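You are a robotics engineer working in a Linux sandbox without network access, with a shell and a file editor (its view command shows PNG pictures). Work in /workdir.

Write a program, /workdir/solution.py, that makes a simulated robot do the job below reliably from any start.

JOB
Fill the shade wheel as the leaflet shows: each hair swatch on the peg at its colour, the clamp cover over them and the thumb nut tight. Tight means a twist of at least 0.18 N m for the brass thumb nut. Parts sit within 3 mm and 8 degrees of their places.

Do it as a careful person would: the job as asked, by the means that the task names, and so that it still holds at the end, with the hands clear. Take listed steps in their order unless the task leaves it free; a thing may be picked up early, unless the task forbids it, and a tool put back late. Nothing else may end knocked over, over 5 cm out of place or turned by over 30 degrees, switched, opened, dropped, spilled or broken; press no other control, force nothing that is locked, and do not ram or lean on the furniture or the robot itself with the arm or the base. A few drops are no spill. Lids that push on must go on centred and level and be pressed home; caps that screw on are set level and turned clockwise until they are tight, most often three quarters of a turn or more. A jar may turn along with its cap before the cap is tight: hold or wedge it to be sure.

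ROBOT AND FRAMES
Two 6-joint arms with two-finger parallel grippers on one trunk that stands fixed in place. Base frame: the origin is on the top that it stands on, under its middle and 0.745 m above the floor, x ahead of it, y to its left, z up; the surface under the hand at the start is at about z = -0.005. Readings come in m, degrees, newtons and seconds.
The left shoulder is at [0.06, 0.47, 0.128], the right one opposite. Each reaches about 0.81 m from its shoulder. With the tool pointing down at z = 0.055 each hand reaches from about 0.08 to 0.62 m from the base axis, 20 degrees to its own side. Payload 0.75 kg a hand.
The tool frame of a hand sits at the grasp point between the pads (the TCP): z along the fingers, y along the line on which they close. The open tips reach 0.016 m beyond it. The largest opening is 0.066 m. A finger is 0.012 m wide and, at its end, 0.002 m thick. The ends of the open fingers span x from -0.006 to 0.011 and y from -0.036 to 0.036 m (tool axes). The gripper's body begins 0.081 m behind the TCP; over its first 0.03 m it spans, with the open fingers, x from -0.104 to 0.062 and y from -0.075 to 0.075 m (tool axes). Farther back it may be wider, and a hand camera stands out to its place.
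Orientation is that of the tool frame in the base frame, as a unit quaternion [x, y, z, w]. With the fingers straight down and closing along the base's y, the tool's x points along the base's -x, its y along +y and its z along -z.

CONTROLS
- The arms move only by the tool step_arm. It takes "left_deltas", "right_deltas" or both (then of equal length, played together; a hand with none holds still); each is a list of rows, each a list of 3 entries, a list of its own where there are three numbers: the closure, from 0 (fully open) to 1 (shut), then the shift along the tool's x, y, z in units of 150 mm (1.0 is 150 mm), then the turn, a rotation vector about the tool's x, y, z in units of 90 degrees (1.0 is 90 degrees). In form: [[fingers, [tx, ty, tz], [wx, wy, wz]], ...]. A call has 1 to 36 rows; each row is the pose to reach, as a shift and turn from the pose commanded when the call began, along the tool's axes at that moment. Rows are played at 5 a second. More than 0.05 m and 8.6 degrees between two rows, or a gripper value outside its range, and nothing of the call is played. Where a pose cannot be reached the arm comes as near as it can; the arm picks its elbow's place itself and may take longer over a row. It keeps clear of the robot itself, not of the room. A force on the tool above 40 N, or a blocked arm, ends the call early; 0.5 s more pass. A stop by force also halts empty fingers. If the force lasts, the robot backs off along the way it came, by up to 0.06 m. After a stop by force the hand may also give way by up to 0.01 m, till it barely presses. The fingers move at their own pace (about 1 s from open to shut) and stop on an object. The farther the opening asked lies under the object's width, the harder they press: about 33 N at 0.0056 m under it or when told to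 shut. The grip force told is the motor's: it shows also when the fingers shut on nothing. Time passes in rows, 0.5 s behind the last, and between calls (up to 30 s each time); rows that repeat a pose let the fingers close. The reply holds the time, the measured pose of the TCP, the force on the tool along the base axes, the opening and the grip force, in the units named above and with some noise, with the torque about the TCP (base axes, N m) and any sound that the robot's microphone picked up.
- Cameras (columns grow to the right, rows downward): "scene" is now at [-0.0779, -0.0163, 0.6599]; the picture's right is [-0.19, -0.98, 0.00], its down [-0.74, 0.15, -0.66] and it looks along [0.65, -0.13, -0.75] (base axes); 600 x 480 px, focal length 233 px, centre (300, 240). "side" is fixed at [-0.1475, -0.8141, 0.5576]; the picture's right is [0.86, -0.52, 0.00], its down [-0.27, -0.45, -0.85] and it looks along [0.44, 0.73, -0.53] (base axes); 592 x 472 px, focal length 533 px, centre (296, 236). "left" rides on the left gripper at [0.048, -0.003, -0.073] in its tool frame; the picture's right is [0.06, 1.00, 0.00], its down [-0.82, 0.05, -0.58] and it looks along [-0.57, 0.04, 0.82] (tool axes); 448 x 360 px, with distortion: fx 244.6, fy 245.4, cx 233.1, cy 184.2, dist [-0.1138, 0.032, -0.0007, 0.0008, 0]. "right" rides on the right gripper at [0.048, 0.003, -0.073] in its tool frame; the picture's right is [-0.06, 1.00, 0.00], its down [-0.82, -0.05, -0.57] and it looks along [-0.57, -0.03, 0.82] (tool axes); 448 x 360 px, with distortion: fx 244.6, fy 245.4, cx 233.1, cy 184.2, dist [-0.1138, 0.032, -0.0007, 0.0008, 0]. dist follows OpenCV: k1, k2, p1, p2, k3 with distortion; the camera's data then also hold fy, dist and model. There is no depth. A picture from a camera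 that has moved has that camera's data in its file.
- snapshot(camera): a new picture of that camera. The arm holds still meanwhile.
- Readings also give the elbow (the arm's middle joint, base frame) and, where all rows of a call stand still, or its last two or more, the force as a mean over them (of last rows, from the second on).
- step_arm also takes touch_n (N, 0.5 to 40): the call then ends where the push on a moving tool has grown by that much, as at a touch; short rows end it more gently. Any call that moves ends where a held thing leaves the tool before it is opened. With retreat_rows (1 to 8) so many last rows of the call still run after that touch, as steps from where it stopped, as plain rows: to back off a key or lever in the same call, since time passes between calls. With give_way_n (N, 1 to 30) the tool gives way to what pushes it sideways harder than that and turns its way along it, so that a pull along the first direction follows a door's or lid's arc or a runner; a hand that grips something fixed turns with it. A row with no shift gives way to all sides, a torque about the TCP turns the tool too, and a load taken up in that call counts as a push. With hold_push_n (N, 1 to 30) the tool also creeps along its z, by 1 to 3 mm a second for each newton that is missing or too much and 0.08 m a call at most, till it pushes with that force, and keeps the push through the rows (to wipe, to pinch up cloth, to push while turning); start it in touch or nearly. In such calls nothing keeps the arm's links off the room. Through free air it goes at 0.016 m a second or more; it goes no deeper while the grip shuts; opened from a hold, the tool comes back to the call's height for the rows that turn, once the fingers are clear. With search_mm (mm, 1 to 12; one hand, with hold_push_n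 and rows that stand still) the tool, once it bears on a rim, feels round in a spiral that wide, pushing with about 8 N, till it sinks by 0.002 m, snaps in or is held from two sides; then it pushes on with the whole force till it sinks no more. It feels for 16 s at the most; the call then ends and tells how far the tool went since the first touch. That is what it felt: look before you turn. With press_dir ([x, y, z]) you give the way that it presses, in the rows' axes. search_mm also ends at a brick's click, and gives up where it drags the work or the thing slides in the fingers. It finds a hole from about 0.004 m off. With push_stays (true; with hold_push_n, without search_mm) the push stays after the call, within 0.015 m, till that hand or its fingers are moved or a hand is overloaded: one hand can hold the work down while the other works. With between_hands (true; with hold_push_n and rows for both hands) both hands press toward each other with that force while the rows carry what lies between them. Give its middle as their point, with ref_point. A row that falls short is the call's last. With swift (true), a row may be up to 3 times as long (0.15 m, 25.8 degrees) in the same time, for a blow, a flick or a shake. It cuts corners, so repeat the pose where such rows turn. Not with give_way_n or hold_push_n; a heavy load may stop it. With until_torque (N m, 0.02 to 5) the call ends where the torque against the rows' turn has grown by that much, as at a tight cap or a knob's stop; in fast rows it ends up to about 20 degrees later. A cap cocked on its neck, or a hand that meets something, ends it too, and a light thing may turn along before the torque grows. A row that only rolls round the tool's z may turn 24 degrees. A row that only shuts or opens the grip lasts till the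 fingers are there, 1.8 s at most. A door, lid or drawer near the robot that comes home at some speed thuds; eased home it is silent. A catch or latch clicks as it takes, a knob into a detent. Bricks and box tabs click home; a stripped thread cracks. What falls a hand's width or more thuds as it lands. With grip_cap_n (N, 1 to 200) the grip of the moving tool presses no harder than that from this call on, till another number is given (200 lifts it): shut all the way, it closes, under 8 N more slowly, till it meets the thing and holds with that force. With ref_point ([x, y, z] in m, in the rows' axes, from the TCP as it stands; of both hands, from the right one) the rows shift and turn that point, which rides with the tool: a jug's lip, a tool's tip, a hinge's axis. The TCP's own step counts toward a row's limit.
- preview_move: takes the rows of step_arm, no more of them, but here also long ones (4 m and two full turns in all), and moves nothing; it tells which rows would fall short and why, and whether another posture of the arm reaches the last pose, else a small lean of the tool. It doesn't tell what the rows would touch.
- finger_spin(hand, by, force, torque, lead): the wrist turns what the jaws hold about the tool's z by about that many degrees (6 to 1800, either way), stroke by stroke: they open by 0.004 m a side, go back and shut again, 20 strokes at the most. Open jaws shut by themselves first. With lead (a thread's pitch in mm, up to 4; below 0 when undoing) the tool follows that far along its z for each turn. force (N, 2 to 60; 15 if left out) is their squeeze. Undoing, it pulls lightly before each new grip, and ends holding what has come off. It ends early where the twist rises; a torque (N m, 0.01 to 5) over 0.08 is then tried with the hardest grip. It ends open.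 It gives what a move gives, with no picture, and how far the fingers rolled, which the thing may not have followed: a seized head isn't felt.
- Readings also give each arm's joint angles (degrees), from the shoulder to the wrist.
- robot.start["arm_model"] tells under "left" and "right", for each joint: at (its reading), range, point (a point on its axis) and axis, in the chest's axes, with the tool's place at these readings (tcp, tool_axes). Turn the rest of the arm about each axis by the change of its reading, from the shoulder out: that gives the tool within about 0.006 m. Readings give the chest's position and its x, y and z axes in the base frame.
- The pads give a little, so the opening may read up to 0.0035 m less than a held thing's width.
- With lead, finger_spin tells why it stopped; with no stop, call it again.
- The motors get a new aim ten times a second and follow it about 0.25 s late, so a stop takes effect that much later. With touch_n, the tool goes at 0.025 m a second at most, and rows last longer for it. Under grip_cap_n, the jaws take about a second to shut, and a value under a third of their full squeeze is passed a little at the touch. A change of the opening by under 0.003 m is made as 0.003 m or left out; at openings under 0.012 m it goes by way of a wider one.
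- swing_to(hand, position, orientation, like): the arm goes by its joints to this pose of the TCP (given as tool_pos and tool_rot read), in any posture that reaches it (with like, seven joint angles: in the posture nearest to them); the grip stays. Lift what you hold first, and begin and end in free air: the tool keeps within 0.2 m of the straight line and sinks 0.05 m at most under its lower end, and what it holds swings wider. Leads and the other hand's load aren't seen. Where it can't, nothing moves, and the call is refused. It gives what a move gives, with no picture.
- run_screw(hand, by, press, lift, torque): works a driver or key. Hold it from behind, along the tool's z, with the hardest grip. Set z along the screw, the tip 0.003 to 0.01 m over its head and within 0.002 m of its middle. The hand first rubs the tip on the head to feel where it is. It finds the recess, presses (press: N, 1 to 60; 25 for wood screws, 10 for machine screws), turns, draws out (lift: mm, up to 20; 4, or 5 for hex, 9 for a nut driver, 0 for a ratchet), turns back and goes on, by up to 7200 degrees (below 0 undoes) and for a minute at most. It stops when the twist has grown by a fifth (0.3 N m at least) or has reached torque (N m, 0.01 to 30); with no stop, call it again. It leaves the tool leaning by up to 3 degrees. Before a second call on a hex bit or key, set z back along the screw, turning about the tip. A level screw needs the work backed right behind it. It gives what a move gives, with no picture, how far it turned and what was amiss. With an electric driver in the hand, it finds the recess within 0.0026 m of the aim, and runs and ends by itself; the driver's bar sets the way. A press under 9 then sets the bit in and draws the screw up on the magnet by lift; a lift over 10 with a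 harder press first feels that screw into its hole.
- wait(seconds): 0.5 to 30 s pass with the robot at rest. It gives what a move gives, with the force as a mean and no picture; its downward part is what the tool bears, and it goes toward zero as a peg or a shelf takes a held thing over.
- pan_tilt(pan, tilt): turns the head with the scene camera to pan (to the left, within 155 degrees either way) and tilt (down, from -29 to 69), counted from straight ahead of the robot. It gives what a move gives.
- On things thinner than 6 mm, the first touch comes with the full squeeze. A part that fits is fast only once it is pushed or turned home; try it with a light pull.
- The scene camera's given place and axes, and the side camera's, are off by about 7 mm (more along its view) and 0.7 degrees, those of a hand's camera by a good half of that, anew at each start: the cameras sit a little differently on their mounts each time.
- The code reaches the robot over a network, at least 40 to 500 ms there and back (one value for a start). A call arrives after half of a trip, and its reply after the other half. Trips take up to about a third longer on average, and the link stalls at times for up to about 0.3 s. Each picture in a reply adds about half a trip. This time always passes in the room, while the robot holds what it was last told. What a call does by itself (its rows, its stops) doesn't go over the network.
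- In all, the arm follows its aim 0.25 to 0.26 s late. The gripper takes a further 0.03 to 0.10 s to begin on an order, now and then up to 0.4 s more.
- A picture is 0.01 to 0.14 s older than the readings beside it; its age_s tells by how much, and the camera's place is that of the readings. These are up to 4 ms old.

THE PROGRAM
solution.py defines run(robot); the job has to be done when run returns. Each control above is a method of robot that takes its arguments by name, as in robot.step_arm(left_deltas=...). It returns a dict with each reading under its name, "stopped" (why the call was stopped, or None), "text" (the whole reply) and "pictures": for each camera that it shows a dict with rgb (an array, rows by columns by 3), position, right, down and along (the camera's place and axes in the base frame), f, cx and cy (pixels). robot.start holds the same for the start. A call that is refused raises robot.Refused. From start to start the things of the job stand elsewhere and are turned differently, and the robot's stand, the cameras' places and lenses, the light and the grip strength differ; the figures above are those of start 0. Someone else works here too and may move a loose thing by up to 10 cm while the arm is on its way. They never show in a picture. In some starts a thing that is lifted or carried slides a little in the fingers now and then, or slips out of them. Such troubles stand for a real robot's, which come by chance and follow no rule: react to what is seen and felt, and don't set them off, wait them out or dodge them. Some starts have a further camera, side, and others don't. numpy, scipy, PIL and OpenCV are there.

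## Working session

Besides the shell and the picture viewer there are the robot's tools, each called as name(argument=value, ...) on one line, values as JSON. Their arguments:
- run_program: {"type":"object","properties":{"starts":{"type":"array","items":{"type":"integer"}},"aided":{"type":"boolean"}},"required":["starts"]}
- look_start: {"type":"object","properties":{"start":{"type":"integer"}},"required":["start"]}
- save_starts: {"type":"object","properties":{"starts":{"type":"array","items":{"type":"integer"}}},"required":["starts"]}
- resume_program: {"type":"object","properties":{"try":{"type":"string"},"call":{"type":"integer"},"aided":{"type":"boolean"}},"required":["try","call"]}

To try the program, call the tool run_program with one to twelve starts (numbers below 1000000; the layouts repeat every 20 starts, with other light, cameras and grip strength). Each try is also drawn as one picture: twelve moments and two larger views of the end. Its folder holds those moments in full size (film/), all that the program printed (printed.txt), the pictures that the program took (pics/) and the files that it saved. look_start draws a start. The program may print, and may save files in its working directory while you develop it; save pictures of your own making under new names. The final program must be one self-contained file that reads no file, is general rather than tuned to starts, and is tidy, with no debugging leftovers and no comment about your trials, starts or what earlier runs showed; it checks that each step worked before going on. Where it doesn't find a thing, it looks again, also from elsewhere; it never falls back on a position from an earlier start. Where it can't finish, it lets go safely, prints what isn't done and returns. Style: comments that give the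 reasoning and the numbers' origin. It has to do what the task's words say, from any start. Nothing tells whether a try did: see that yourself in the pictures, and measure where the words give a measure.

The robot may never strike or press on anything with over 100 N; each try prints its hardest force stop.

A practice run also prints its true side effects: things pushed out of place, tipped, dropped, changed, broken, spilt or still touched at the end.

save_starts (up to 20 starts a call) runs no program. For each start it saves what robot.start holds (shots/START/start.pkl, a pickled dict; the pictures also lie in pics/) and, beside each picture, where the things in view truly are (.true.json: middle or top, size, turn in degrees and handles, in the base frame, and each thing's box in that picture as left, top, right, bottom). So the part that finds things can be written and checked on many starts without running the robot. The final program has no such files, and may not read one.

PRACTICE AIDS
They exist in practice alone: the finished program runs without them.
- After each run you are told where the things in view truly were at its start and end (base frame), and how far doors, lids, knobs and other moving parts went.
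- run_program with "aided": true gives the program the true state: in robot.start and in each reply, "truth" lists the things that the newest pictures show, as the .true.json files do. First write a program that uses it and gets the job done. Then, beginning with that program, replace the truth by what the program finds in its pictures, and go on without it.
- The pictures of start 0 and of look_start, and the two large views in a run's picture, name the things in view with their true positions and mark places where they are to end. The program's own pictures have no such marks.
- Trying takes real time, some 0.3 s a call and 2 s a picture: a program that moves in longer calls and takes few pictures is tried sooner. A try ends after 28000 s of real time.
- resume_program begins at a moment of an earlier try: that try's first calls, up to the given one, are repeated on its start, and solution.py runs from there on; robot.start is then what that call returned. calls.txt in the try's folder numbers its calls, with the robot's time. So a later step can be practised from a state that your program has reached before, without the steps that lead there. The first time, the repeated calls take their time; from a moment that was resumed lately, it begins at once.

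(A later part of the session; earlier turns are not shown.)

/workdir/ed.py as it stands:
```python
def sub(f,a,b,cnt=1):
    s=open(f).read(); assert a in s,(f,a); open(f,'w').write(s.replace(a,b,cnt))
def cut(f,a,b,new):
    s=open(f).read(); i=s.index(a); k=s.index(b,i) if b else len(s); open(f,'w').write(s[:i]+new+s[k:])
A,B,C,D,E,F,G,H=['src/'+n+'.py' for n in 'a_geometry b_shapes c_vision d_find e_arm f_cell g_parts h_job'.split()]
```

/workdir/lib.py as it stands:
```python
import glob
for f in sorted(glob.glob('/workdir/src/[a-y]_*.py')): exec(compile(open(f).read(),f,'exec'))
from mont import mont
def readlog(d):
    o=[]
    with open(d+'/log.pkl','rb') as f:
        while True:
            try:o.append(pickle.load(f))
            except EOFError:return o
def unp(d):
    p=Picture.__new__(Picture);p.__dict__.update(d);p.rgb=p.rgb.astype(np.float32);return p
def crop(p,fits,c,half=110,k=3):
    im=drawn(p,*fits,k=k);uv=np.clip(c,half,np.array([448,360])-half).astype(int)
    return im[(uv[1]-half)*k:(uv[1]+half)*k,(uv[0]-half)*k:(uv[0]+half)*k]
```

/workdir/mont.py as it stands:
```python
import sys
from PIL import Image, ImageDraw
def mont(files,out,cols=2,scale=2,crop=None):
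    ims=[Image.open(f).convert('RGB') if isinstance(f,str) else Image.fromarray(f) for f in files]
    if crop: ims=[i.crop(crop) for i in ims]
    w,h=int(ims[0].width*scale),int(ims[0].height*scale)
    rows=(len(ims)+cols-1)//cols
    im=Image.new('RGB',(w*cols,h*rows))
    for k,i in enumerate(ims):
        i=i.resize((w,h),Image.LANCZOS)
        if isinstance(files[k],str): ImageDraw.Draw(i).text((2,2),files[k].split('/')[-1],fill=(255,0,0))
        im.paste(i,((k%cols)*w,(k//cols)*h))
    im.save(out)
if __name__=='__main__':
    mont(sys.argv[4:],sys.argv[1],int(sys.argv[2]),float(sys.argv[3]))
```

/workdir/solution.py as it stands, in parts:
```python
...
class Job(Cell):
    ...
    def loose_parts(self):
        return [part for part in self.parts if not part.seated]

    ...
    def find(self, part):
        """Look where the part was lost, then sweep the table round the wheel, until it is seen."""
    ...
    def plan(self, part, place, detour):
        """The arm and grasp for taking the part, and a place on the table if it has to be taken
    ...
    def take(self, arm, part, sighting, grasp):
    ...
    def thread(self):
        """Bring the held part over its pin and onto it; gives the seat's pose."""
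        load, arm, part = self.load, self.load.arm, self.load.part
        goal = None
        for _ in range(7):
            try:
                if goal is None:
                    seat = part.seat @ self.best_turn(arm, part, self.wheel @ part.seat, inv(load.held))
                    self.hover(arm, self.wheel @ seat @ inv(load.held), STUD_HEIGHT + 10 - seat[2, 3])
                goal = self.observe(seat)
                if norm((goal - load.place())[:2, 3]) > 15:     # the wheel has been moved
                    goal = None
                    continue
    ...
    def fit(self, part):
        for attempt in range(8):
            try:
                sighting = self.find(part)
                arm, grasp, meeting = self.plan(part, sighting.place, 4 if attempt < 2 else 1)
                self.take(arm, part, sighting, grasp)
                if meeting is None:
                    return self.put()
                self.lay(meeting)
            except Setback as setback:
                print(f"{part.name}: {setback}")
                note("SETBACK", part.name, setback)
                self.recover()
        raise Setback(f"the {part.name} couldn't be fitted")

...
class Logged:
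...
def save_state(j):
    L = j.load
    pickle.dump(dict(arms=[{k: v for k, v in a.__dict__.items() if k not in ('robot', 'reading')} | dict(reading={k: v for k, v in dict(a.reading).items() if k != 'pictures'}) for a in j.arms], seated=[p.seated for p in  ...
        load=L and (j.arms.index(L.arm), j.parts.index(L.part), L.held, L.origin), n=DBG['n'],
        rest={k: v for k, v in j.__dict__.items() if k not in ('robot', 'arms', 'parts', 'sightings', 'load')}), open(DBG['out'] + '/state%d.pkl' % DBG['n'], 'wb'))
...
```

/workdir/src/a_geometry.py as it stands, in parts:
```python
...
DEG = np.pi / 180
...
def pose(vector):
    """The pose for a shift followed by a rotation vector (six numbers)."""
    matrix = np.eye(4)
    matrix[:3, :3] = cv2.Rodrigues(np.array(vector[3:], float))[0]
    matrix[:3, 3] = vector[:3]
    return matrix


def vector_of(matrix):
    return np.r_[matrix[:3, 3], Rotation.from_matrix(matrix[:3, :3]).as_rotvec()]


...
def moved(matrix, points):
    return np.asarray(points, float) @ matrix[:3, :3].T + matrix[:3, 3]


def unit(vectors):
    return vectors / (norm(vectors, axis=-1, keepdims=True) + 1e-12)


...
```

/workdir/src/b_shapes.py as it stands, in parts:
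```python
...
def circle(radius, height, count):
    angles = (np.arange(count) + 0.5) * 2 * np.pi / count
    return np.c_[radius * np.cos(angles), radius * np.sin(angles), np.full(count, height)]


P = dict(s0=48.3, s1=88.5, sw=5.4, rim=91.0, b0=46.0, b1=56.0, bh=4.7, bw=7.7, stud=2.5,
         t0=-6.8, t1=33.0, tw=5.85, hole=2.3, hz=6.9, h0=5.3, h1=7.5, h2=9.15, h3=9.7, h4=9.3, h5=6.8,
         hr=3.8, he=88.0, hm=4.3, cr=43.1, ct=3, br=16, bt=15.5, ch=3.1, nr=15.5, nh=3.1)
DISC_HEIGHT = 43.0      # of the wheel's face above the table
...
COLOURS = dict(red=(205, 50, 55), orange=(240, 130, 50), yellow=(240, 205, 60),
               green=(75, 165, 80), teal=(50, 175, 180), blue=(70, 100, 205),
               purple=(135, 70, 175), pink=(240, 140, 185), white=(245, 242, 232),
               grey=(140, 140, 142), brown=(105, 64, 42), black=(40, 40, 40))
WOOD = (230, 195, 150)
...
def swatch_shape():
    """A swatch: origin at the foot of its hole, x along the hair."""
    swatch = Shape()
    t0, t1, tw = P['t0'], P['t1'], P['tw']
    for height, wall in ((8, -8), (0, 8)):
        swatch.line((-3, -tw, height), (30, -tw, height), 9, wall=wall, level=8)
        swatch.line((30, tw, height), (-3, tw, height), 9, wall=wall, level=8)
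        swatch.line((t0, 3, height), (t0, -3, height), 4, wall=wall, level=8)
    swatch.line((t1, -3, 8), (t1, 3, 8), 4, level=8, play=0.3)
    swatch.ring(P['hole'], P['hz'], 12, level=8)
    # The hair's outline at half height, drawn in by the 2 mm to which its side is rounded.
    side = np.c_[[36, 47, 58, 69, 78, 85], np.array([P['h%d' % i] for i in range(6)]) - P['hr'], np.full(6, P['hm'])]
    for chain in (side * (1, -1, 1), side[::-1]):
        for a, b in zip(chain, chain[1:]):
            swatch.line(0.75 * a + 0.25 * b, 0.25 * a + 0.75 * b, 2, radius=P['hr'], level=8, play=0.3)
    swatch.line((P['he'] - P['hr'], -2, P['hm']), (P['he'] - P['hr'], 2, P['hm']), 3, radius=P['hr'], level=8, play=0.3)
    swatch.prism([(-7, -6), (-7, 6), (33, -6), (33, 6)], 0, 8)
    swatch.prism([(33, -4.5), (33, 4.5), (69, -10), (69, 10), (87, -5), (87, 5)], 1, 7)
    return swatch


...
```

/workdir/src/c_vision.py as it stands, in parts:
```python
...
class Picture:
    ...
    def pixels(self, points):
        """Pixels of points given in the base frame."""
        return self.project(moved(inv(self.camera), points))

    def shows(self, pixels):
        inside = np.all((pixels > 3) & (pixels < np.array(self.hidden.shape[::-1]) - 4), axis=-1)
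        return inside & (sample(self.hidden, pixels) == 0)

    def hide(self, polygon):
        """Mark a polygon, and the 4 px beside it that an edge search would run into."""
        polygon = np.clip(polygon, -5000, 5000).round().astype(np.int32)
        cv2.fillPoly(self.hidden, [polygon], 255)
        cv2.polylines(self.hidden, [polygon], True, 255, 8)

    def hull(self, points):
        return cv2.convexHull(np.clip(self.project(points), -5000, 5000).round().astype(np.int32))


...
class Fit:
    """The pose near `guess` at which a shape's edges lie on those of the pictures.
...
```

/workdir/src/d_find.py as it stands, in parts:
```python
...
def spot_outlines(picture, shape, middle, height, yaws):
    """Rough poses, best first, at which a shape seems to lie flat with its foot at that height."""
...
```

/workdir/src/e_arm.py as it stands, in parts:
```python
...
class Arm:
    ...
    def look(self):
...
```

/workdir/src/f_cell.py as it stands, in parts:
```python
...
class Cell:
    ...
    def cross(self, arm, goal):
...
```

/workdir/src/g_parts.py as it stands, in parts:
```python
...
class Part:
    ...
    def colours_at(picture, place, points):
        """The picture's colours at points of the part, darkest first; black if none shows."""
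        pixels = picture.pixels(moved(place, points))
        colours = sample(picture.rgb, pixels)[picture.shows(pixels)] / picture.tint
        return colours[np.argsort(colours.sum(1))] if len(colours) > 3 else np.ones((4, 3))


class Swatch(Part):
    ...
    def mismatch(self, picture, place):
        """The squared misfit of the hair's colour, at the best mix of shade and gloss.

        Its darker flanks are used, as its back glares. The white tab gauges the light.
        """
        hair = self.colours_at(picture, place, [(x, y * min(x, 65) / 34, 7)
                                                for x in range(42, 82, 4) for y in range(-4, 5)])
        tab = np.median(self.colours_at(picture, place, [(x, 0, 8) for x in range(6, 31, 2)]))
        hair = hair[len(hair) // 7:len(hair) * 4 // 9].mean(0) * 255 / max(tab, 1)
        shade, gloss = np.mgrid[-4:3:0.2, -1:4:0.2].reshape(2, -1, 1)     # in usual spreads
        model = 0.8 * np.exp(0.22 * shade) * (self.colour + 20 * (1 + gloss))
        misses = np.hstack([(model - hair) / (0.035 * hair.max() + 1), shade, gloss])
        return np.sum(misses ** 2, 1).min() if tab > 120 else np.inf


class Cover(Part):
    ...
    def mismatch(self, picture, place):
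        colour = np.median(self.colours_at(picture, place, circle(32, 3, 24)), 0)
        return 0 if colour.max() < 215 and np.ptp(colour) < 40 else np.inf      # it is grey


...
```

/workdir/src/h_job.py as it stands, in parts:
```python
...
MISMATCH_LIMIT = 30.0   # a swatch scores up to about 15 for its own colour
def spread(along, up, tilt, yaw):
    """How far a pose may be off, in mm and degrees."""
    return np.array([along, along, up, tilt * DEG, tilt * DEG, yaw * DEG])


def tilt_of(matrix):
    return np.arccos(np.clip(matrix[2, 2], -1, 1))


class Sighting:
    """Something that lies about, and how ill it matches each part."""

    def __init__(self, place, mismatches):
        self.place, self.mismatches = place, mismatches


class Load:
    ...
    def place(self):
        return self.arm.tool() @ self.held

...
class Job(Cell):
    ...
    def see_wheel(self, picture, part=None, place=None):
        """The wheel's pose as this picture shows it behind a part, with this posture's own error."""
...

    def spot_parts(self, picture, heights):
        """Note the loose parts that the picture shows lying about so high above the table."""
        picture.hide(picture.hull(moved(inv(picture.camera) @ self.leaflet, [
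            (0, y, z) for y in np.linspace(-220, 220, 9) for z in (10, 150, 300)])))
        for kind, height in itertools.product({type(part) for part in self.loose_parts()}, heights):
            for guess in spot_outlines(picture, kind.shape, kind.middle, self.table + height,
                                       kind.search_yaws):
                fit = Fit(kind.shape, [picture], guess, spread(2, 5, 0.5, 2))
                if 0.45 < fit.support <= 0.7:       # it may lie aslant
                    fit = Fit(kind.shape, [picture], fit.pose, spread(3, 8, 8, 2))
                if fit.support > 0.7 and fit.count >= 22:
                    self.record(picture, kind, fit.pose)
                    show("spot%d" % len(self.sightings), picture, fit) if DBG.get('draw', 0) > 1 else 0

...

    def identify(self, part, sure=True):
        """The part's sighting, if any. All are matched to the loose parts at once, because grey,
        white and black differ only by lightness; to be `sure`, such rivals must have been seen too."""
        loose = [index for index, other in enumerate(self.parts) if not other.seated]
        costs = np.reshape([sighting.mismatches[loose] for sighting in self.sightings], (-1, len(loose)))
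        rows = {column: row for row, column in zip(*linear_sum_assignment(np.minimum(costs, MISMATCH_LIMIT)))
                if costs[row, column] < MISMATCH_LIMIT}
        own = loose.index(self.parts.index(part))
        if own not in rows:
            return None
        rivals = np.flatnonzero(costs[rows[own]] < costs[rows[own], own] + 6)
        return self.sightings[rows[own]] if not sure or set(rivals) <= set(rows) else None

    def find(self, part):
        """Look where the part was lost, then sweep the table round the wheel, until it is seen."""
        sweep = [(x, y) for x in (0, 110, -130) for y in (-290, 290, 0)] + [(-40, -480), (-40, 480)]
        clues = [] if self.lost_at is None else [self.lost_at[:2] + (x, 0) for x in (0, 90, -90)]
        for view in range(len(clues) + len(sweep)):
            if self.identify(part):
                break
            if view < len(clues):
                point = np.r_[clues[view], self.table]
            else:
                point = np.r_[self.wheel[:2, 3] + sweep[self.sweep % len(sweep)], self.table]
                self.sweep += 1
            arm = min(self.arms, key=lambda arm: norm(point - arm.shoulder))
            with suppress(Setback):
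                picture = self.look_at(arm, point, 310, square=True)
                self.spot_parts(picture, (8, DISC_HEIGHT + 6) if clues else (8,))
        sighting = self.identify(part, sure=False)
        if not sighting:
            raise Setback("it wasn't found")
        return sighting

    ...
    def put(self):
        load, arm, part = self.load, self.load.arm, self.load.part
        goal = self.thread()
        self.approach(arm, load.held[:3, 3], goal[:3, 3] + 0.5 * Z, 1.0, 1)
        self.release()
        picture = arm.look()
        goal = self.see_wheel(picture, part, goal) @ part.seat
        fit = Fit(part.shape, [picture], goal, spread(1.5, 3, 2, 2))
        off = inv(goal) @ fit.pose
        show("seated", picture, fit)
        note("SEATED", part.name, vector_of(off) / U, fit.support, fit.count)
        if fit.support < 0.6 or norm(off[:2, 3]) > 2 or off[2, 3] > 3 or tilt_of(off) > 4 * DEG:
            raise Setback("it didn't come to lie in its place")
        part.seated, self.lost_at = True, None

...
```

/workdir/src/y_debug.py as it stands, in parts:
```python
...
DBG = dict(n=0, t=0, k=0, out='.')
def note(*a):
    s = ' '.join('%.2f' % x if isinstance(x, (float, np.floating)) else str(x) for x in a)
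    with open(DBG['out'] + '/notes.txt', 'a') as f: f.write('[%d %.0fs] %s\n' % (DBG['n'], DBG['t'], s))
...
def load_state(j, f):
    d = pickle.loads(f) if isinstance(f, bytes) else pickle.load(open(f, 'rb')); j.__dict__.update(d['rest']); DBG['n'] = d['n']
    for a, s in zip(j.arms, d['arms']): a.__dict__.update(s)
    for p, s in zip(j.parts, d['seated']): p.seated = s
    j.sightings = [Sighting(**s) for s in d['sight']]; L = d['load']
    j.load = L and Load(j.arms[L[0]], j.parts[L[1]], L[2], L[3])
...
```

```bash
cd /workdir && for s in 0 3; do grep -E "SEATED|THREAD|SETBACK|grasp|meeting" runs/014_start$s/notes.txt | head -46 | cut -c1-130; done; grep -B3 "SETBACK blue" runs/014_start0/notes.txt
```

```text
[32 64s]   grasp right (5, False)
[49 83s] THREAD [-0.03  0.69  2.55 -0.31  0.65 -0.18]
[53 87s] SEATED red swatch [-0.60 -0.50  0.30 -0.18  0.61 -0.24] 1.00 57
[53 87s]   grasp right (5, False)
[76 111s] THREAD [ 0.04 -0.29  4.36 -0.39  0.63 -0.16]
[80 115s] SEATED orange swatch [ 0.28  0.43  0.11  0.68  0.55 -0.62] 1.00 57
[84 121s]   grasp left (30, False)
[104 143s] THREAD [-1.33 -0.33  4.08  0.06  2.83  0.31]
[108 148s] SEATED yellow swatch [-0.29  0.15  0.34  0.24 -0.28  0.43] 0.95 58
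[108 148s]   grasp right (5, False)
[128 171s] THREAD [ 0.03 -0.43  3.09 -0.29  1.90 -0.08]
[132 174s] SEATED green swatch [-0.63 -0.02  0.68 -0.09  0.61 -0.12] 0.97 59
[142 188s]   grasp left (5, False)
[170 217s] THREAD [ 0.28 -0.42  4.18 -0.65  0.50  0.61]
[174 220s] SEATED teal swatch [ 0.03 -0.25  0.66  0.95  0.52  0.16] 1.00 61
[174 220s]   grasp left (5, False)
[178 225s] SETBACK blue swatch it isn't where it was
[182 230s]   grasp left (5, False)
[200 251s] THREAD [-0.26 -0.20  2.20  0.74  0.36  0.19]
[204 255s] SEATED blue swatch [-0.43 -0.09  1.72 -0.12  1.71 -0.43] 0.98 53
[204 255s]   grasp right (5, False)
[224 277s] THREAD [ 0.21  0.41  3.49  0.05  0.04 -0.30]
[228 281s] SEATED purple swatch [-0.19  0.26  0.96 -0.20  1.21 -0.30] 1.00 57
[228 281s]   grasp left (-20, False)
[248 304s] THREAD [-0.20 -0.75  4.18 -0.12  1.17 -0.41]
[252 308s] SEATED pink swatch [ 0.09 -0.28 -0.18  0.21  0.50 -0.71] 0.97 63
[252 308s]   grasp right (5, False)
[272 331s] THREAD [-0.15  0.04  4.72 -0.18  0.64  0.38]
[276 335s] SEATED white swatch [-0.06  0.00  1.55  0.17  0.89  0.67] 0.88 50
[276 335s]   grasp right (5, False)
[294 355s] THREAD [-0.56 -0.60  4.20 -0.33  0.66  0.33]
[298 359s] SEATED grey swatch [-0.04 -0.00  1.37  0.08  0.83  0.62] 0.96 55
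[298 359s]   grasp left (-20, False)
[322 386s] THREAD [ 0.43  0.30  5.36  2.14 -0.24  0.25]
[326 390s] SEATED brown swatch [0.29 0.13 2.28 0.27 4.63 0.70] 0.89 58
[326 390s] SETBACK brown swatch it didn't come to lie in its place
[332 399s]   grasp right (20, False)
[350 420s] THREAD [-0.29 -0.32  1.56  0.31  0.06 -0.13]
[354 424s] SEATED brown swatch [-0.42  0.08  2.86 -0.05  4.34 -0.04] 1.00 61
[354 424s] SETBACK brown swatch it didn't come to lie in its place
[358 430s]   grasp right (20, False)
[377 452s] THREAD [0.05 0.03 3.80 0.49 0.10 0.88]
[381 455s] SEATED brown swatch [-0.21  0.21  2.77  0.01  4.30  0.70] 0.98 60
[381 455s] SETBACK brown swatch it didn't come to lie in its place
[385 462s]   grasp right (20, False)
[405 484s] THREAD [-0.80 -0.21  4.58 -0.12  1.09  0.46]
[35 79s]   grasp right (5, False)
[52 102s] THREAD [-0.08  0.69  3.06 -0.07 -0.13  0.27]
[56 108s] SEATED red swatch [-0.08  0.40  0.47  0.22  0.50  0.31] 0.98 56
[56 108s]   grasp right (5, False)
[74 134s] THREAD [-0.04 -0.58  3.49  0.07  0.09 -0.70]
[78 139s] SEATED orange swatch [-0.06 -0.31  1.03 -0.45  1.25 -0.69] 0.96 55
[82 147s]   grasp left (5, False)
[82 147s]   grasp left (5, False)
[82 147s]   grasp right (5, False)
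[84 151s] meeting [202.36  -3.51  -6.66   0.00   0.00 144.00] 0.02 328
[99 177s]   grasp right (5, False)
[118 206s] THREAD [-0.06  0.04  3.12 -0.35  0.03  0.19]
[122 211s] SEATED yellow swatch [ 0.14  0.20  0.67 -0.26  0.85 -0.02] 0.91 52
[122 211s]   grasp right (5, False)
[140 238s] THREAD [-0.36 -0.10  3.31 -0.33 -0.27 -0.00]
[144 243s] SEATED green swatch [-0.43  0.29  1.00  0.28  0.73 -0.57] 0.98 60
[144 243s]   grasp left (15, False)
[167 276s] THREAD [-0.72  0.13  4.58  0.81  1.23  0.51]
[171 281s] SEATED teal swatch [-0.42  0.13  0.15 -0.22  0.25  0.48] 0.93 57
[171 281s]   grasp left (10, False)
[189 309s] THREAD [-0.70 -0.90  4.85 -0.42  0.38  0.97]
[193 314s] SEATED blue swatch [ 0.03 -0.17  1.22  0.48  1.71 -0.29] 1.00 61
[193 314s]   grasp right (5, False)
[212 342s] THREAD [ 0.08  0.49  4.24 -0.20  2.26  0.26]
[216 347s] SEATED purple swatch [0.17 0.24 0.88 0.09 1.73 0.44] 0.98 56
[216 347s]   grasp left (20, False)
[247 389s] THREAD [-0.21  0.11  3.76 -0.31  0.58 -0.29]
[251 394s] SEATED pink swatch [-0.13 -0.16  0.26  0.11  0.38 -0.49] 0.90 55
[251 394s]   grasp right (5, False)
[270 422s] THREAD [ 0.12  0.26  4.14  0.24 -0.28 -0.20]
[274 427s] SEATED white swatch [-0.53  0.12  0.41  0.11  0.40 -0.06] 0.93 57
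[274 427s]   grasp right (5, False)
[292 453s] THREAD [ 0.29 -0.32  3.32 -0.06  0.05  0.02]
[296 458s] SEATED grey swatch [-0.16 -0.20  0.72  0.22  0.30 -0.04] 0.93 57
[296 458s]   grasp left (5, False)
[296 458s]   grasp left (5, False)
[296 458s]   grasp right (5, False)
[299 463s] meeting [202.36  -3.51  -6.66   0.00   0.00 144.00] 0.02 353
[314 488s]   grasp right (5, False)
[333 518s] THREAD [-0.33  0.26  3.43  0.23  0.04 -0.08]
[337 523s] SEATED brown swatch [-0.07 -0.15  2.64 -0.16  4.11  0.24] 1.00 57
[337 523s] SETBACK brown swatch it didn't come to lie in its place
[341 528s]   grasp right (5, False)
[359 552s] THREAD [-1.15  0.05  3.90  0.01 -0.12  0.19]
[363 557s] SEATED brown swatch [-0.42 -0.27  3.82 -0.12  4.77  0.08] 1.00 61
[363 557s] SETBACK brown swatch it didn't come to lie in its place
[174 220s] plan blue swatch 1.68 0.00 0.00
[174 220s]   grasp left (5, False)
[178 225s] relocate [ 0.00 -0.03  3.02 -4.38 13.93 -0.18] 0.34 21 22 1.24
[178 225s] SETBACK blue swatch it isn't where it was
```

```bash
cd /workdir && grep -E "sighting" runs/014_start0/notes.txt | head -60 | cut -c1-140 | grep -v "inf), ('oran" ; python3 mont.py v/a.png 2 0.55 runs/014_start0/dbg/0178_part.jpg runs/014_start0/dbg/0354_seated.jpg runs/014_start3/dbg/0337_seated.jpg runs/014_start3/dbg/0296_seated.jpg
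```

```text
[32 64s] sighting Swatch [ 222.69 -301.68    8.23    0.01   -0.05   -7.12] [('red sw', 1.0), ('orange', 31.8)]
[32 64s] sighting Swatch [ 216.76 -351.16    7.90   -0.00    0.01   -7.06] [('purple', 1.0), ('blue s', 59.7)]
[32 64s] sighting Swatch [ 204.60 -450.48    7.88    0.01    0.02   -6.91] [('orange', 0.6), ('yellow', 26.5)]
[32 64s] sighting Swatch [ 198.62 -499.96    8.09   -0.25   -0.01   -6.71] [('green ', 0.9), ('grey s', 80.8)]
[32 64s] sighting Swatch [ 227.60 -250.19    2.71   -0.05   -0.01   -6.67] [('white ', 3.2), ('grey s', 8.0)]
[32 64s] sighting Swatch [ 210.67 -400.70    8.41   -0.02   -0.04   -7.82] [('grey s', 1.4), ('white ', 1.6)]
[32 64s] sighting Swatch [ 210.79 -400.58    8.45    0.95   -0.91   -7.64] [('grey s', 1.4), ('white ', 1.6)]
[32 64s] sighting Nut [ 378.74 -336.03    3.03    0.01   -0.05   -0.00] [('thumb ', 0.0), ('red sw', inf)]
[84 121s] sighting Swatch [247.27 171.98   7.75   0.01   0.06  -3.56] [('black ', 1.7), ('grey s', 8.1)]
[84 121s] sighting Swatch [250.72 221.91   9.72   0.03   0.03  -3.56] [('yellow', 1.4), ('orange', 30.6)]
[84 121s] sighting Swatch [257.34 321.65   8.16   0.03  -0.03  -4.43] [('brown ', 1.0), ('orange', 24.1)]
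[84 121s] sighting Swatch [253.99 271.56   9.85  -0.00  -0.12  -3.51] [('pink s', 2.1), ('brown ', 34.3)]
[84 121s] sighting Swatch [243.94 122.02   7.38  -0.00  -0.01  -3.73] [('blue s', 1.4), ('teal s', 61.0)]
[84 121s] sighting Swatch [250.66 222.25  11.93   2.34   1.70  -3.72] [('yellow', 1.5), ('orange', 30.6)]
[84 121s] sighting Swatch [260.65 371.76   7.32   0.14  -0.03  -4.07] [('black ', 438.7), ('brown ', 1624.4)]
[84 121s] sighting Swatch [257.28 321.69   8.98   2.89   0.49  -4.29] [('brown ', 1.0), ('orange', 23.3)]
[84 121s] sighting Cover [408.08 176.41   0.64  -0.02   0.04   0.00] [('clamp ', 0.0), ('red sw', inf)]
[136 179s] sighting Swatch [244.71 123.79   4.71   0.31  -0.18  -4.35] [('blue s', 0.9), ('teal s', 56.9)]
[136 179s] sighting Swatch [ 228.56 -254.69    3.29   -0.11   -0.32   -6.81] [('white ', 0.6), ('grey s', 8.7)]
[136 179s] sighting Swatch [282.28 -28.51  22.10  -3.80 -17.48  88.22] [('green ', 1.3), ('grey s', 74.9)]
[136 179s] sighting Swatch [242.95 -46.29  35.78  -4.68  -4.32 145.88] [('orange', 0.6), ('yellow', 31.5)]
[136 179s] sighting Swatch [241.79 -64.22  13.08   0.04   0.02 175.94] [('red sw', 0.5), ('orange', 39.7)]
[136 179s] sighting Swatch [247.09 126.55   1.07   2.60 -14.42 -14.15] [('blue s', 0.8), ('teal s', 57.0)]
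[136 179s] sighting Swatch [ 228.35 -254.30    4.16   -2.98   -0.10   -6.76] [('white ', 0.6), ('grey s', 8.6)]
[138 183s] sighting Nut [ 379.93 -335.56   -1.75    0.00    0.00    0.00] [('thumb ', 0.0), ('red sw', inf)]
[142 188s] sighting Swatch [262.18 371.11   9.75  10.73  -1.62  -4.99] [('teal s', 3.8), ('blue s', 79.9)]
[142 188s] sighting Swatch [258.28 321.53   7.84   0.09  -0.00  -4.22] [('brown ', 2.6), ('pink s', 30.3)]
[142 188s] sighting Swatch [250.80 271.32  -1.45 -13.30   1.63  -2.64] [('pink s', 1.5), ('brown ', 32.4)]
[142 188s] sighting Cover [408.56 175.63  -2.13  -0.23  -0.08  -0.00] [('clamp ', 0.0), ('red sw', inf)]
[182 230s] sighting Swatch [247.72 171.76   8.51   0.02  -0.01  -3.99] [('black ', 1.7), ('grey s', 10.5)]
[182 230s] sighting Swatch [244.30 122.00   8.27  -0.04  -0.12  -3.84] [('blue s', 0.5), ('teal s', 58.4)]
[182 230s] sighting Swatch [255.63 -46.26  21.68 -12.03   7.31 120.70] [('yellow', 0.6), ('orange', 32.0)]
[182 230s] sighting Swatch [257.35 324.54   3.81   0.27   0.05  -4.91] [('brown ', 1.2), ('orange', 31.0)]
[182 230s] sighting Swatch [254.07 273.17   4.94   0.16   0.01  -4.12] [('pink s', 1.8), ('brown ', 32.3)]
[182 230s] sighting Swatch [251.27 -48.54   8.73   0.11  -0.06 116.71] [('yellow', 0.7), ('orange', 32.4)]
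[182 230s] sighting Swatch [294.58 -58.18   5.89  -3.25   2.71  54.18] [('teal s', 0.7), ('blue s', 98.2)]
[182 230s] sighting Swatch [257.25 324.30   5.18   6.93   2.10  -3.43] [('brown ', 1.3), ('orange', 30.8)]
[182 230s] sighting Swatch [256.87 -34.58  39.11   0.13  -0.03 116.06] [('yellow', 0.7), ('orange', 32.4)]
[182 230s] sighting Swatch [274.95 -30.97  39.41   0.13  -0.13  86.04] [('green ', 0.6), ('grey s', 84.3)]
[182 230s] sighting Swatch [242.64 -45.30  41.27   0.15   0.28 144.62] [('orange', 1.1), ('yellow', 32.4)]
[182 230s] sighting Swatch [247.70 170.84  13.20   0.31   3.61  -3.28] [('black ', 1.8), ('grey s', 10.6)]
[182 230s] sighting Swatch [237.64 -62.31  41.06  -0.22   0.27 174.63] [('black ', 438.7), ('brown ', 1624.4)]
[182 230s] sighting Swatch [293.01 -35.70  41.25   0.06  -0.13  57.11] [('black ', 438.8), ('brown ', 1624.4)]
[182 230s] sighting Cover [408.18 175.84   1.63   0.09   0.06   0.00] [('clamp ', 0.0), ('red sw', inf)]
[332 399s] sighting Swatch [315.27 -64.10  21.88   7.89  -5.42  -6.44] [('purple', 3.5), ('pink s', 44.9)]
[332 399s] sighting Swatch [294.84 -96.00  10.11  -0.03  -0.09 -63.57] [('white ', 0.6), ('grey s', 8.7)]
[332 399s] sighting Swatch [236.67 -62.24  35.70   2.08 -13.06 176.00] [('red sw', 0.5), ('orange', 33.6)]
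[332 399s] sighting Swatch [306.86 -85.49  26.77   3.42  -6.20 -37.15] [('pink s', 1.0), ('brown ', 33.4)]
[332 399s] sighting Swatch [ 252.28  -96.56   31.65  -10.67   -3.03 -123.08] [('brown ', 0.4), ('orange', 21.5)]
[332 399s] sighting Swatch [290.63 -99.54  28.49  -7.92  -4.79 -65.47] [('white ', 0.6), ('grey s', 8.5)]
[332 399s] sighting Swatch [258.22 -25.96  16.76   9.03  -3.48 117.99] [('yellow', 0.6), ('orange', 31.3)]
[332 399s] sighting Swatch [242.62 -41.60  26.67   4.01 -10.43 147.27] [('orange', 0.4), ('yellow', 30.8)]
[332 399s] sighting Swatch [ 270.59 -102.55   34.57    3.12    2.72  -93.84] [('grey s', 0.9), ('white ', 2.1)]
[332 399s] sighting Swatch [236.59 -61.82  34.15   2.73 -12.98 176.06] [('red sw', 0.5), ('orange', 33.6)]
[332 399s] sighting Swatch [236.87 -64.15  38.79  -0.13  -0.10 175.79] [('red sw', 0.6), ('orange', 32.7)]
```

View /workdir/v/a.png

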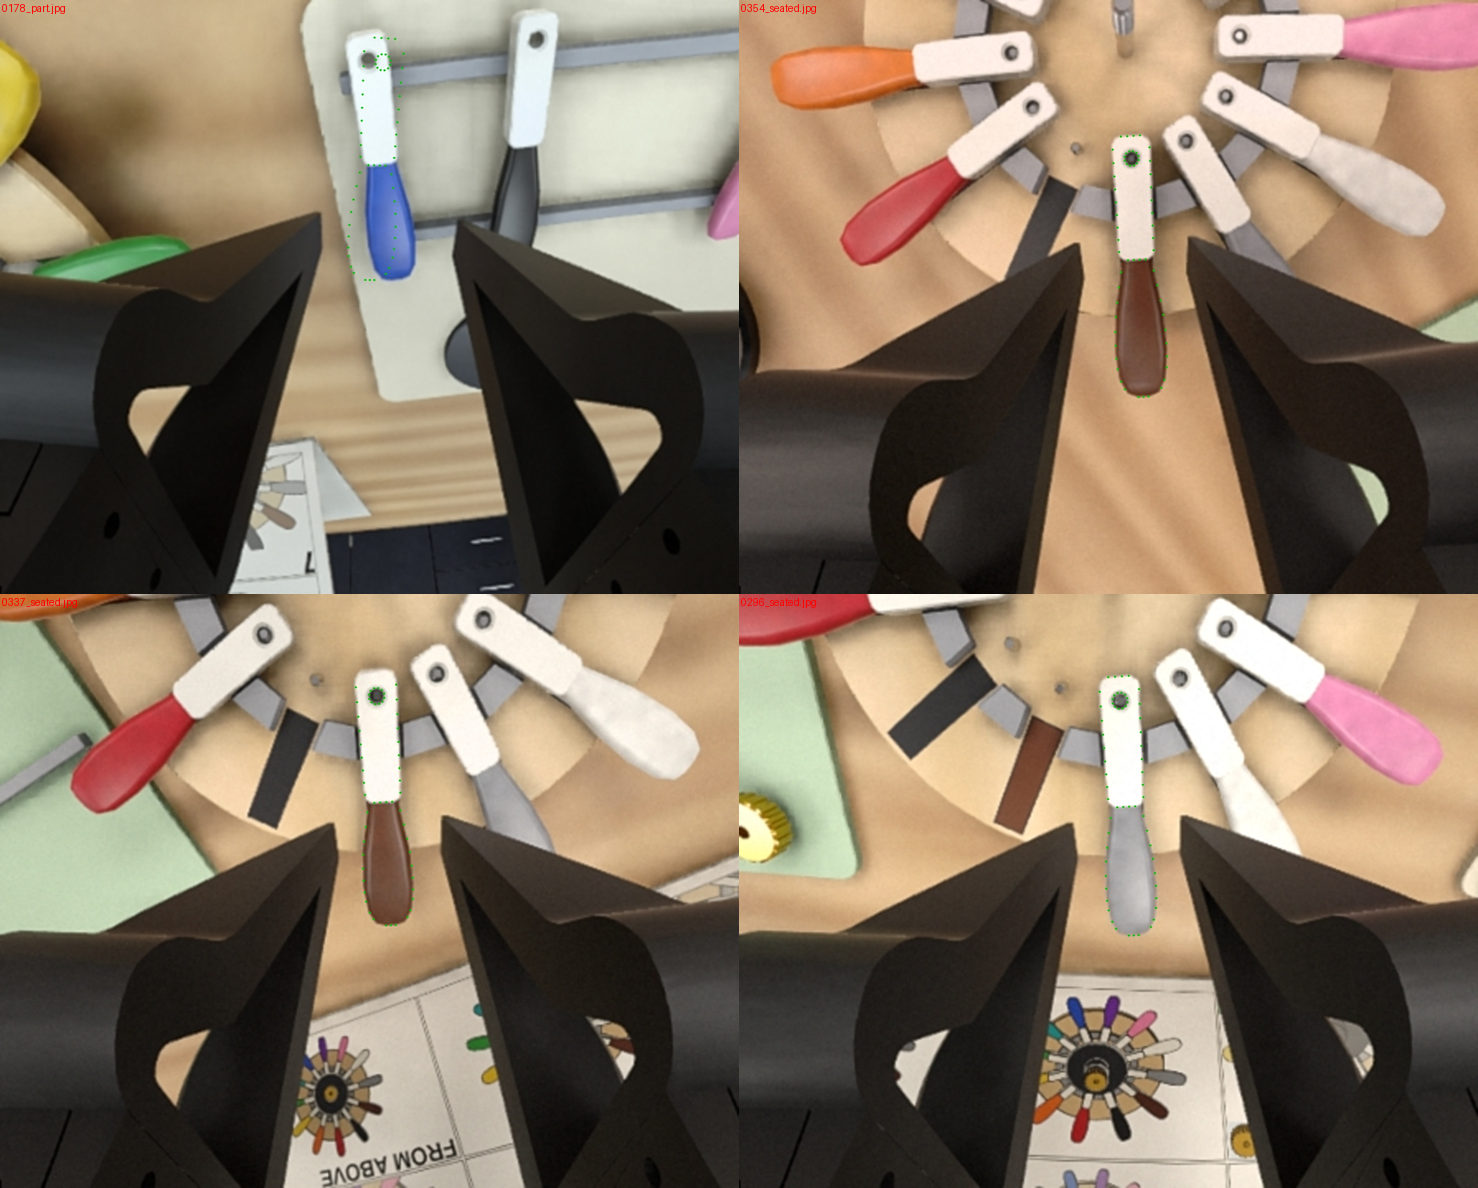

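```bash
cd /workdir && python3 - <<'EOF'
from ed import *
sub(B,"2, radius=P['hr'], level=8, play=0.3)","2, radius=P['hr'], level=8, play=0.7)")
sub(B,"3, radius=P['hr'], level=8, play=0.3)","3, radius=P['hr'], level=8, play=0.7)")
sub(H,'''    """Something that lies about, and how ill it matches each part."""

    def __init__(self, place, mismatches):
        self.place, self.mismatches = place, mismatches
''','''    """Something that lies about, how ill it matches each part, and how well it was seen."""

    def __init__(self, place, mismatches, quality=np.inf):
        self.place, self.mismatches, self.quality = place, mismatches, quality
''')
cut(H,'    def spot_parts','    def identify','''    def spot_parts(self, picture, anywhere):
        """Note the loose parts that the picture shows. They lie flat, 0 to 13 mm above the table,
        unless one has fallen: that may lie `anywhere`, aslant or on the wheel."""
        picture.hide(picture.hull(moved(inv(picture.camera) @ self.leaflet, [
            (0, y, z) for y in np.linspace(-220, 220, 9) for z in (10, 150, 300)])))
        disc = picture.hull(moved(inv(picture.camera) @ self.wheel, circle(95, 0, 24)))
        for kind, on_wheel in itertools.product((Swatch, Cover, Nut), {False, anywhere}):
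            if all(part.seated for part in self.parts if isinstance(part, kind)):
                continue
            height = self.table + (DISC_HEIGHT + 5 if on_wheel else 8)
            for guess in spot_outlines(picture, kind.shape, kind.middle, height, kind.search_yaws):
                middle = picture.pixels(moved(guess, kind.middle))
                if (cv2.pointPolygonTest(disc, middle, False) > 0) != on_wheel:
                    continue
                flat = fit = Fit(kind.shape, [picture], guess, spread(2, 5, 0.5, 2))
                if anywhere and 0.45 < flat.support <= 0.7:
                    fit = Fit(kind.shape, [picture], guess, spread(3, 6, 6, 3))
                if fit.support > 0.7 and fit.count >= 22:
                    self.record(picture, kind, fit.pose, flat.count * flat.support)

    def record(self, picture, kind, place, edges):
        def same(other):
            """Do they lie on one line of sight? Depth is what a picture tells least well."""
            own, others = (moved(at, kind.middle) - picture.camera[:3, 3] for at in (place, other))
            return norm(np.cross(unit(own), others)) < 10

        mismatches = np.array([part.mismatch(picture, place) if isinstance(part, kind) else np.inf
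                               for part in self.parts])
        quality = edges / norm(place[:3, 3] - picture.camera[:3, 3])
        likely = [part for part, miss in zip(self.parts, mismatches) if miss < mismatches.min() + 3]
        if (mismatches.min() < MISMATCH_LIMIT
                and not any(part.seated and same(self.wheel @ part.seat) for part in likely)
                and not any(same(old.place) and old.quality > quality for old in self.sightings)):
            note("sighting", kind.__name__, vector_of(place) / U, [(self.parts[i].name[:6], round(float(mismatches[i]), 1)) for i in np.argsort(mismatches)[:2]], quality)
            self.sightings = [old for old in self.sightings if not same(old.place)]
            self.sightings.append(Sighting(place, mismatches, quality))

''')
sub(H,'''        sweep = [(x, y) for x in (0, 110, -130) for y in (-290, 290, 0)] + [(-40, -480), (-40, 480)]
''','''        sweep = [(x, side * y) for x, y in ((20, 310), (100, 380), (-90, 400), (-140, 110), (130, 110))
                 for side in (-1, 1)]
''')
sub(H,'self.spot_parts(picture, (8, DISC_HEIGHT + 6) if clues else (8,))','self.spot_parts(picture, anywhere=bool(clues) or view > 3)')
sub(H,'''        if fit.support < 0.6 or norm(off[:2, 3]) > 2 or off[2, 3] > 3 or tilt_of(off) > 4 * DEG:''','''        if fit.support < 0.6 or norm(off[:2, 3]) > 2 or off[2, 3] > 3.5 or norm(vector_of(off)[3:]) > 5 * DEG:''')
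EOF
cat >> lib.py <<'EOF'
class R: pass
def states(run): return sorted(glob.glob(run+'/state*.pkl'),key=lambda s:int(s.split('state')[-1][:-4]))
def replay(run,want=None):
    """yields (call, job, arm, picture) with the last saved state before the call"""
    L=readlog(run);r=R();r.start=L[0][2];r.Refused=KeyError
    if 'arm_model' not in r.start: r.start=pickle.load(open('shots/0/start.pkl','rb'))
    j=Job(r);sts=states(run);load_state(j,sts[0]);n0=DBG['n'] if 'arm_model' not in L[0][2] else 0;last=L[0][2];DBG['out']='/tmp'
    for i,(n,k,rep) in enumerate(L,n0):
        if run+'/state%d.pkl'%(i-1) in sts: load_state(j,run+'/state%d.pkl'%(i-1))
        if isinstance(rep,str): continue
        if n!='snapshot': last=rep;continue
        if k['camera'] not in('left','right') or (want and i not in want): continue
        a=j.arms[k['camera']=='right'];a.reading=last;r.snapshot=lambda camera:rep
        yield i,j,a,a.look()
EOF
cat > col.py <<'EOF'
from lib import *
import sys
def collect(run):
    out=[];poses={}
    for i,j,a,p in replay(run):
        for part in j.parts[:12]:
            if not part.seated and part.index not in poses and j.identify(part): poses[part.index]=j.identify(part).place
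    for i,j,a,p in replay(run):
        for part in j.parts[:12]:
            for w,g in enumerate((poses.get(part.index),j.wheel@part.seat)):
                if g is None or not p.shows(p.pixels(moved(g,[(15,0,8),(45,0,8),(70,0,8)]))).all():continue
                f=Fit(part.shape,[p],g,spread(2,3,.5,2))
                if f.support>0.8 and f.count>25:
                    out.append(dict(run=run,i=i,idx=part.index,w=w,dist=norm(p.camera[:3,3]-f.pose[:3,3]),hair=part.colours_at(p,f.pose,[(x, y * min(x, 65) / 34, 7) for x in range(42, 82, 4) for y in range(-4, 5)]),tab=np.median(part.colours_at(p,f.pose,[(x,0,8) for x in range(6,31,2)])),mm=[q.mismatch(p,f.pose) for q in j.parts[:12]]))
    return out
if __name__=='__main__':
    for run in sys.argv[1:]: pickle.dump(collect(run),open(run+'/col.pkl','wb'))
EOF
rm runs/010_start0/col.pkl; python3 col.py runs/014_start0 & python3 col.py runs/014_start3; wait
cat > col2.py <<'EOF'
from lib import *
O=sum([pickle.load(open(f,'rb')) for f in glob.glob('runs/*/col.pkl')],[]);N=list(COLOURS);print(len(O))
for i in (8,9,11):
  for far in (1,0):
    s=[o for o in O if o['idx']==i and (o['dist']>200)==far]
    v=np.array([np.percentile(o['hair'].mean(1),[15,30,50,85])*255/o['tab'] for o in s]);print(N[i],far,len(s),np.percentile(v,[0,10,50,90,100],axis=0).T.astype(int).tolist(),np.percentile([o['tab'] for o in s],[0,50,100]))
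for i in range(12):
    s=np.array([o['mm'] for o in O if o['idx']==i]);m=np.delete(s,i,1).min(1)-s[:,i];print(N[i],len(s),'own',np.percentile(s[:,i],[50,95,100]),'margin',np.percentile(m,[0,5,50]))
EOF
python3 col2.py
cat > m14.py <<'EOF'
from lib import *
for run,w in (('runs/014_start0',(326,354,381)),('runs/014_start3',(337,363))):
  for i,j,a,p in replay(run,w):
    part=j.parts[10];g=j.see_wheel(p,part,j.wheel@part.seat)@part.seat;f=Fit(part.shape,[p],g,spread(1.5,3,2,2));print(i,vector_of(inv(g)@f.pose)/U,f.support)
EOF
python3 m14.py
```

```text
536
white 1 15 [[221, 235, 238, 244, 251], [224, 238, 242, 247, 252], [230, 242, 244, 250, 253], [236, 248, 249, 252, 254]] [236.53 249.16 259.51]
white 0 56 [[170, 214, 239, 250, 267], [199, 216, 242, 252, 273], [218, 224, 245, 253, 280], [222, 231, 251, 258, 291]] [178.36 248.07 258.97]
grey 1 10 [[155, 157, 168, 173, 177], [159, 159, 174, 179, 182], [161, 161, 179, 184, 187], [165, 165, 193, 200, 202]] [243.56 254.79 255.61]
grey 0 13 [[103, 113, 154, 166, 168], [121, 129, 161, 171, 175], [140, 145, 169, 180, 185], [164, 164, 177, 199, 204]] [186.70 228.43 255.69]
black 1 5 [[58, 60, 65, 70, 72], [60, 63, 70, 80, 87], [65, 68, 79, 94, 98], [80, 81, 106, 121, 123]] [244.76 252.78 254.77]
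black 0 1 [[62, 62, 62, 62, 62], [67, 67, 67, 67, 67], [71, 71, 71, 71, 71], [90, 90, 90, 90, 90]] [254.66 254.66 254.66]
red 127 own [0.63 5.20 7.02] margin [18.90 21.00 32.21]
orange 54 own [1.51 3.23 5.63] margin [18.23 20.94 27.52]
yellow 24 own [ 0.83  2.32 13.45] margin [19.79 27.73 31.21]
green 21 own [0.77 2.22 2.44] margin [66.93 67.93 81.81]
teal 12 own [1.48 7.23 7.33] margin [64.04 64.50 86.83]
blue 33 own [0.72 4.37 7.16] margin [39.79 47.00 56.90]
purple 35 own [0.99 4.88 7.14] margin [31.88 37.18 58.51]
pink 44 own [ 1.12  9.04 11.55] margin [19.85 26.47 33.21]
white 71 own [0.60 1.36 3.21] margin [4.83 5.72 7.49]
grey 23 own [1.20 1.98 2.15] margin [-1.26 -0.95  0.53]
brown 86 own [ 1.05 11.59 14.71] margin [18.18 18.64 22.89]
black 6 own [2.83 3.47 3.47] margin [0.34 1.35 5.50]
326 [0.24 0.13 2.32 0.23 4.55 0.67] 0.9076923076923077
354 [-0.42  0.07  2.86 -0.01  4.04 -0.06] 1.0
381 [-0.20  0.21  2.74 -0.00  3.99  0.69] 1.0
337 [ 0.02 -0.13  2.35 -0.13  3.88  0.35] 1.0
363 [-0.33 -0.27  3.54 -0.11  4.49  0.16] 1.0
```

```bash
cd /workdir && python3 - <<'EOF'
import json,glob
d=json.load(open(glob.glob('shots/0/pics/*scene.true.json')[0]))
d=d if isinstance(d,list) else d.get('things',d)
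for t in d: print(t['name'],t.get('size'))
from ed import *
sub(B,'grey=(140, 140, 142), brown=(105, 64, 42), black=(40, 40, 40)','grey=(160, 160, 163), brown=(105, 62, 45), black=(45, 45, 45)')
sub(G,'model = 0.8 *','model = 0.87 *')
EOF
cat > m14.py <<'EOF'
from lib import *
def t(j,p,part):
    g=j.see_wheel(p,part,j.wheel@part.seat)@part.seat
    for sp in (spread(1.5,3,2,2),spread(1.5,3,.7,2),spread(1.5,.3,.3,2)):
        f=Fit(part.shape,[p],g,sp);print(vector_of(inv(g)@f.pose)/U,'%.2f'%f.support,end=' | ')
    print()
for run,w in (('runs/014_start0',(326,354,381)),('runs/014_start3',(337,363))):
  for i,j,a,p in replay(run,w): t(j,p,j.parts[10])
L=readlog('runs/010_start0');r=R();r.start=L[0][2];j=Job(r);d=pickle.load(open('runs/010_start0/state134.pkl','rb'));j.wheel=d['wheel'];a=j.arms[0];a.__dict__.update(d['arms'][0]);a.reading=L[133][2];r.snapshot=lambda camera:L[134][2]
j.parts[0].seated=j.parts[1].seated=True
t(j,a.look(),j.parts[2])
EOF
python3 m14.py
```

```text
shade wheel stand [0.184, 0.184, 0.078]
red hair swatch [0.094, 0.02, 0.008]
orange hair swatch [0.094, 0.02, 0.008]
yellow hair swatch [0.094, 0.02, 0.008]
green hair swatch [0.094, 0.02, 0.008]
teal hair swatch [0.094, 0.02, 0.008]
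blue hair swatch [0.094, 0.02, 0.008]
purple hair swatch [0.094, 0.02, 0.008]
pink hair swatch [0.094, 0.02, 0.008]
white hair swatch [0.094, 0.02, 0.008]
grey hair swatch [0.094, 0.02, 0.008]
brown hair swatch [0.094, 0.02, 0.008]
black hair swatch [0.094, 0.02, 0.008]
clamp cover [0.086, 0.086, 0.016]
brass thumb nut [0.032, 0.032, 0.016]
cream parts board [0.29, 0.224, 0.013]
[0.24 0.13 2.32 0.23 4.55 0.67] 0.91 | [ 1.86  0.43 -1.01  0.02  1.14  0.40] 0.71 | [1.51 0.26 0.17 0.02 0.09 0.40] 0.69 | 
[-0.42  0.07  2.86 -0.01  4.04 -0.06] 1.00 | [-0.07  0.07  2.00  0.01  0.18 -0.04] 0.90 | [-0.22  0.06  0.21  0.00  0.01 -0.01] 0.90 | 
[-0.20  0.21  2.74 -0.00  3.99  0.69] 1.00 | [0.14 0.21 1.92 0.00 0.24 0.69] 0.92 | [0.02 0.22 0.19 0.00 0.01 0.66] 0.89 | 
[ 0.02 -0.13  2.35 -0.13  3.88  0.35] 1.00 | [ 0.50 -0.12  0.53 -0.03  0.50  0.34] 0.85 | [ 0.58 -0.12  0.06 -0.00  0.05  0.36] 0.87 | 
[-0.33 -0.27  3.54 -0.11  4.49  0.16] 1.00 | [ 0.60 -0.32  0.46 -0.02  0.68  0.21] 0.91 | [ 0.73 -0.33  0.03 -0.00  0.08  0.24] 0.88 | 
[-1.15  1.22  8.58  0.29 -0.43 -1.49] 0.76 | [-1.22  1.20  8.51  0.04 -0.09 -1.46] 0.76 | [-2.49  2.40 -0.11 -0.03  0.04 -1.60] 0.59 | 
```

```bash
cd /workdir && python3 - <<'EOF'
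from ed import *
sub(H,'''        if fit.support < 0.6 or norm(off[:2, 3]) > 2 or off[2, 3] > 3.5 or norm(vector_of(off)[3:]) > 5 * DEG:''','''        hole, middle = moved(off, [(0, 0, 0), part.middle * X])
        if (fit.support < 0.6 or norm(hole[:2]) > 2 or hole[2] > 5 or middle[2] > 2.5
                or norm(vector_of(off)[3:]) > 6.5 * DEG):''')
EOF
cat > mkres.sh <<'EOF'
#!/bin/bash
# mkres.sh STATEFILE EXPFILE : solution that begins from a saved state
cat src/[a-y]_*.py > solution.py
python3 - "$1" >> solution.py <<'PY'
import sys,pickle,base64,zlib,os
run=os.path.dirname(sys.argv[1]);s=pickle.load(open(run+'/log.pkl','rb'))[2]
if 'arm_model' not in s: s=pickle.load(open('shots/0/start.pkl','rb'))
s={k:v for k,v in s.items() if k not in('truth','text')};s['pictures']={h:dict(s['pictures'][h],rgb=s['pictures'][h]['rgb'][:4,:4].copy()) for h in('left','right')}
print('import base64,zlib\nSTATE,START=pickle.loads(zlib.decompress(base64.b64decode(%r)))'%base64.b64encode(zlib.compress(pickle.dumps((open(sys.argv[1],'rb').read(),s)))))
print('''def resumed(robot):
    class R: pass
    r=R(); r.start=START; j=Job(r); load_state(j,STATE); j.robot=robot
    for a in j.arms: a.robot=robot
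    return j
''')
PY
cat $2 >> solution.py
EOF
chmod +x mkres.sh; cat > exp4.py <<'EOF'
def run(robot):
    robot = Logged(robot); t0=time.time(); DBG['draw']=1; DBG['hook']=save_state
    j = resumed(robot); j.sightings=[]
    try:
        for part in j.loose_parts()[:-1]:
            j.fit(part); save_state(j)
        part=j.parts[13]; s=j.find(part); arm,grasp,m=j.plan(part,s.place,4); j.take(arm,part,s,grasp); save_state(j)
        j.thread(); save_state(j)
    except Setback as e:
        print(part.name, e)
    print(time.time()-t0)
EOF
./mkres.sh runs/014_start0/state298.pkl exp4.py; sed -i 's/for attempt in range(8)/for attempt in range(1)/; s/for _ in range(7):/for _ in range(3):/' solution.py; sed -n 296,300p runs/014_start0/calls.txt | cut -c1-120
```

```text
296 357.2 s step_arm
297 358.6 s step_arm
298 358.8 s snapshot
299 360.3 s step_arm
300 363.1 s swing_to
```

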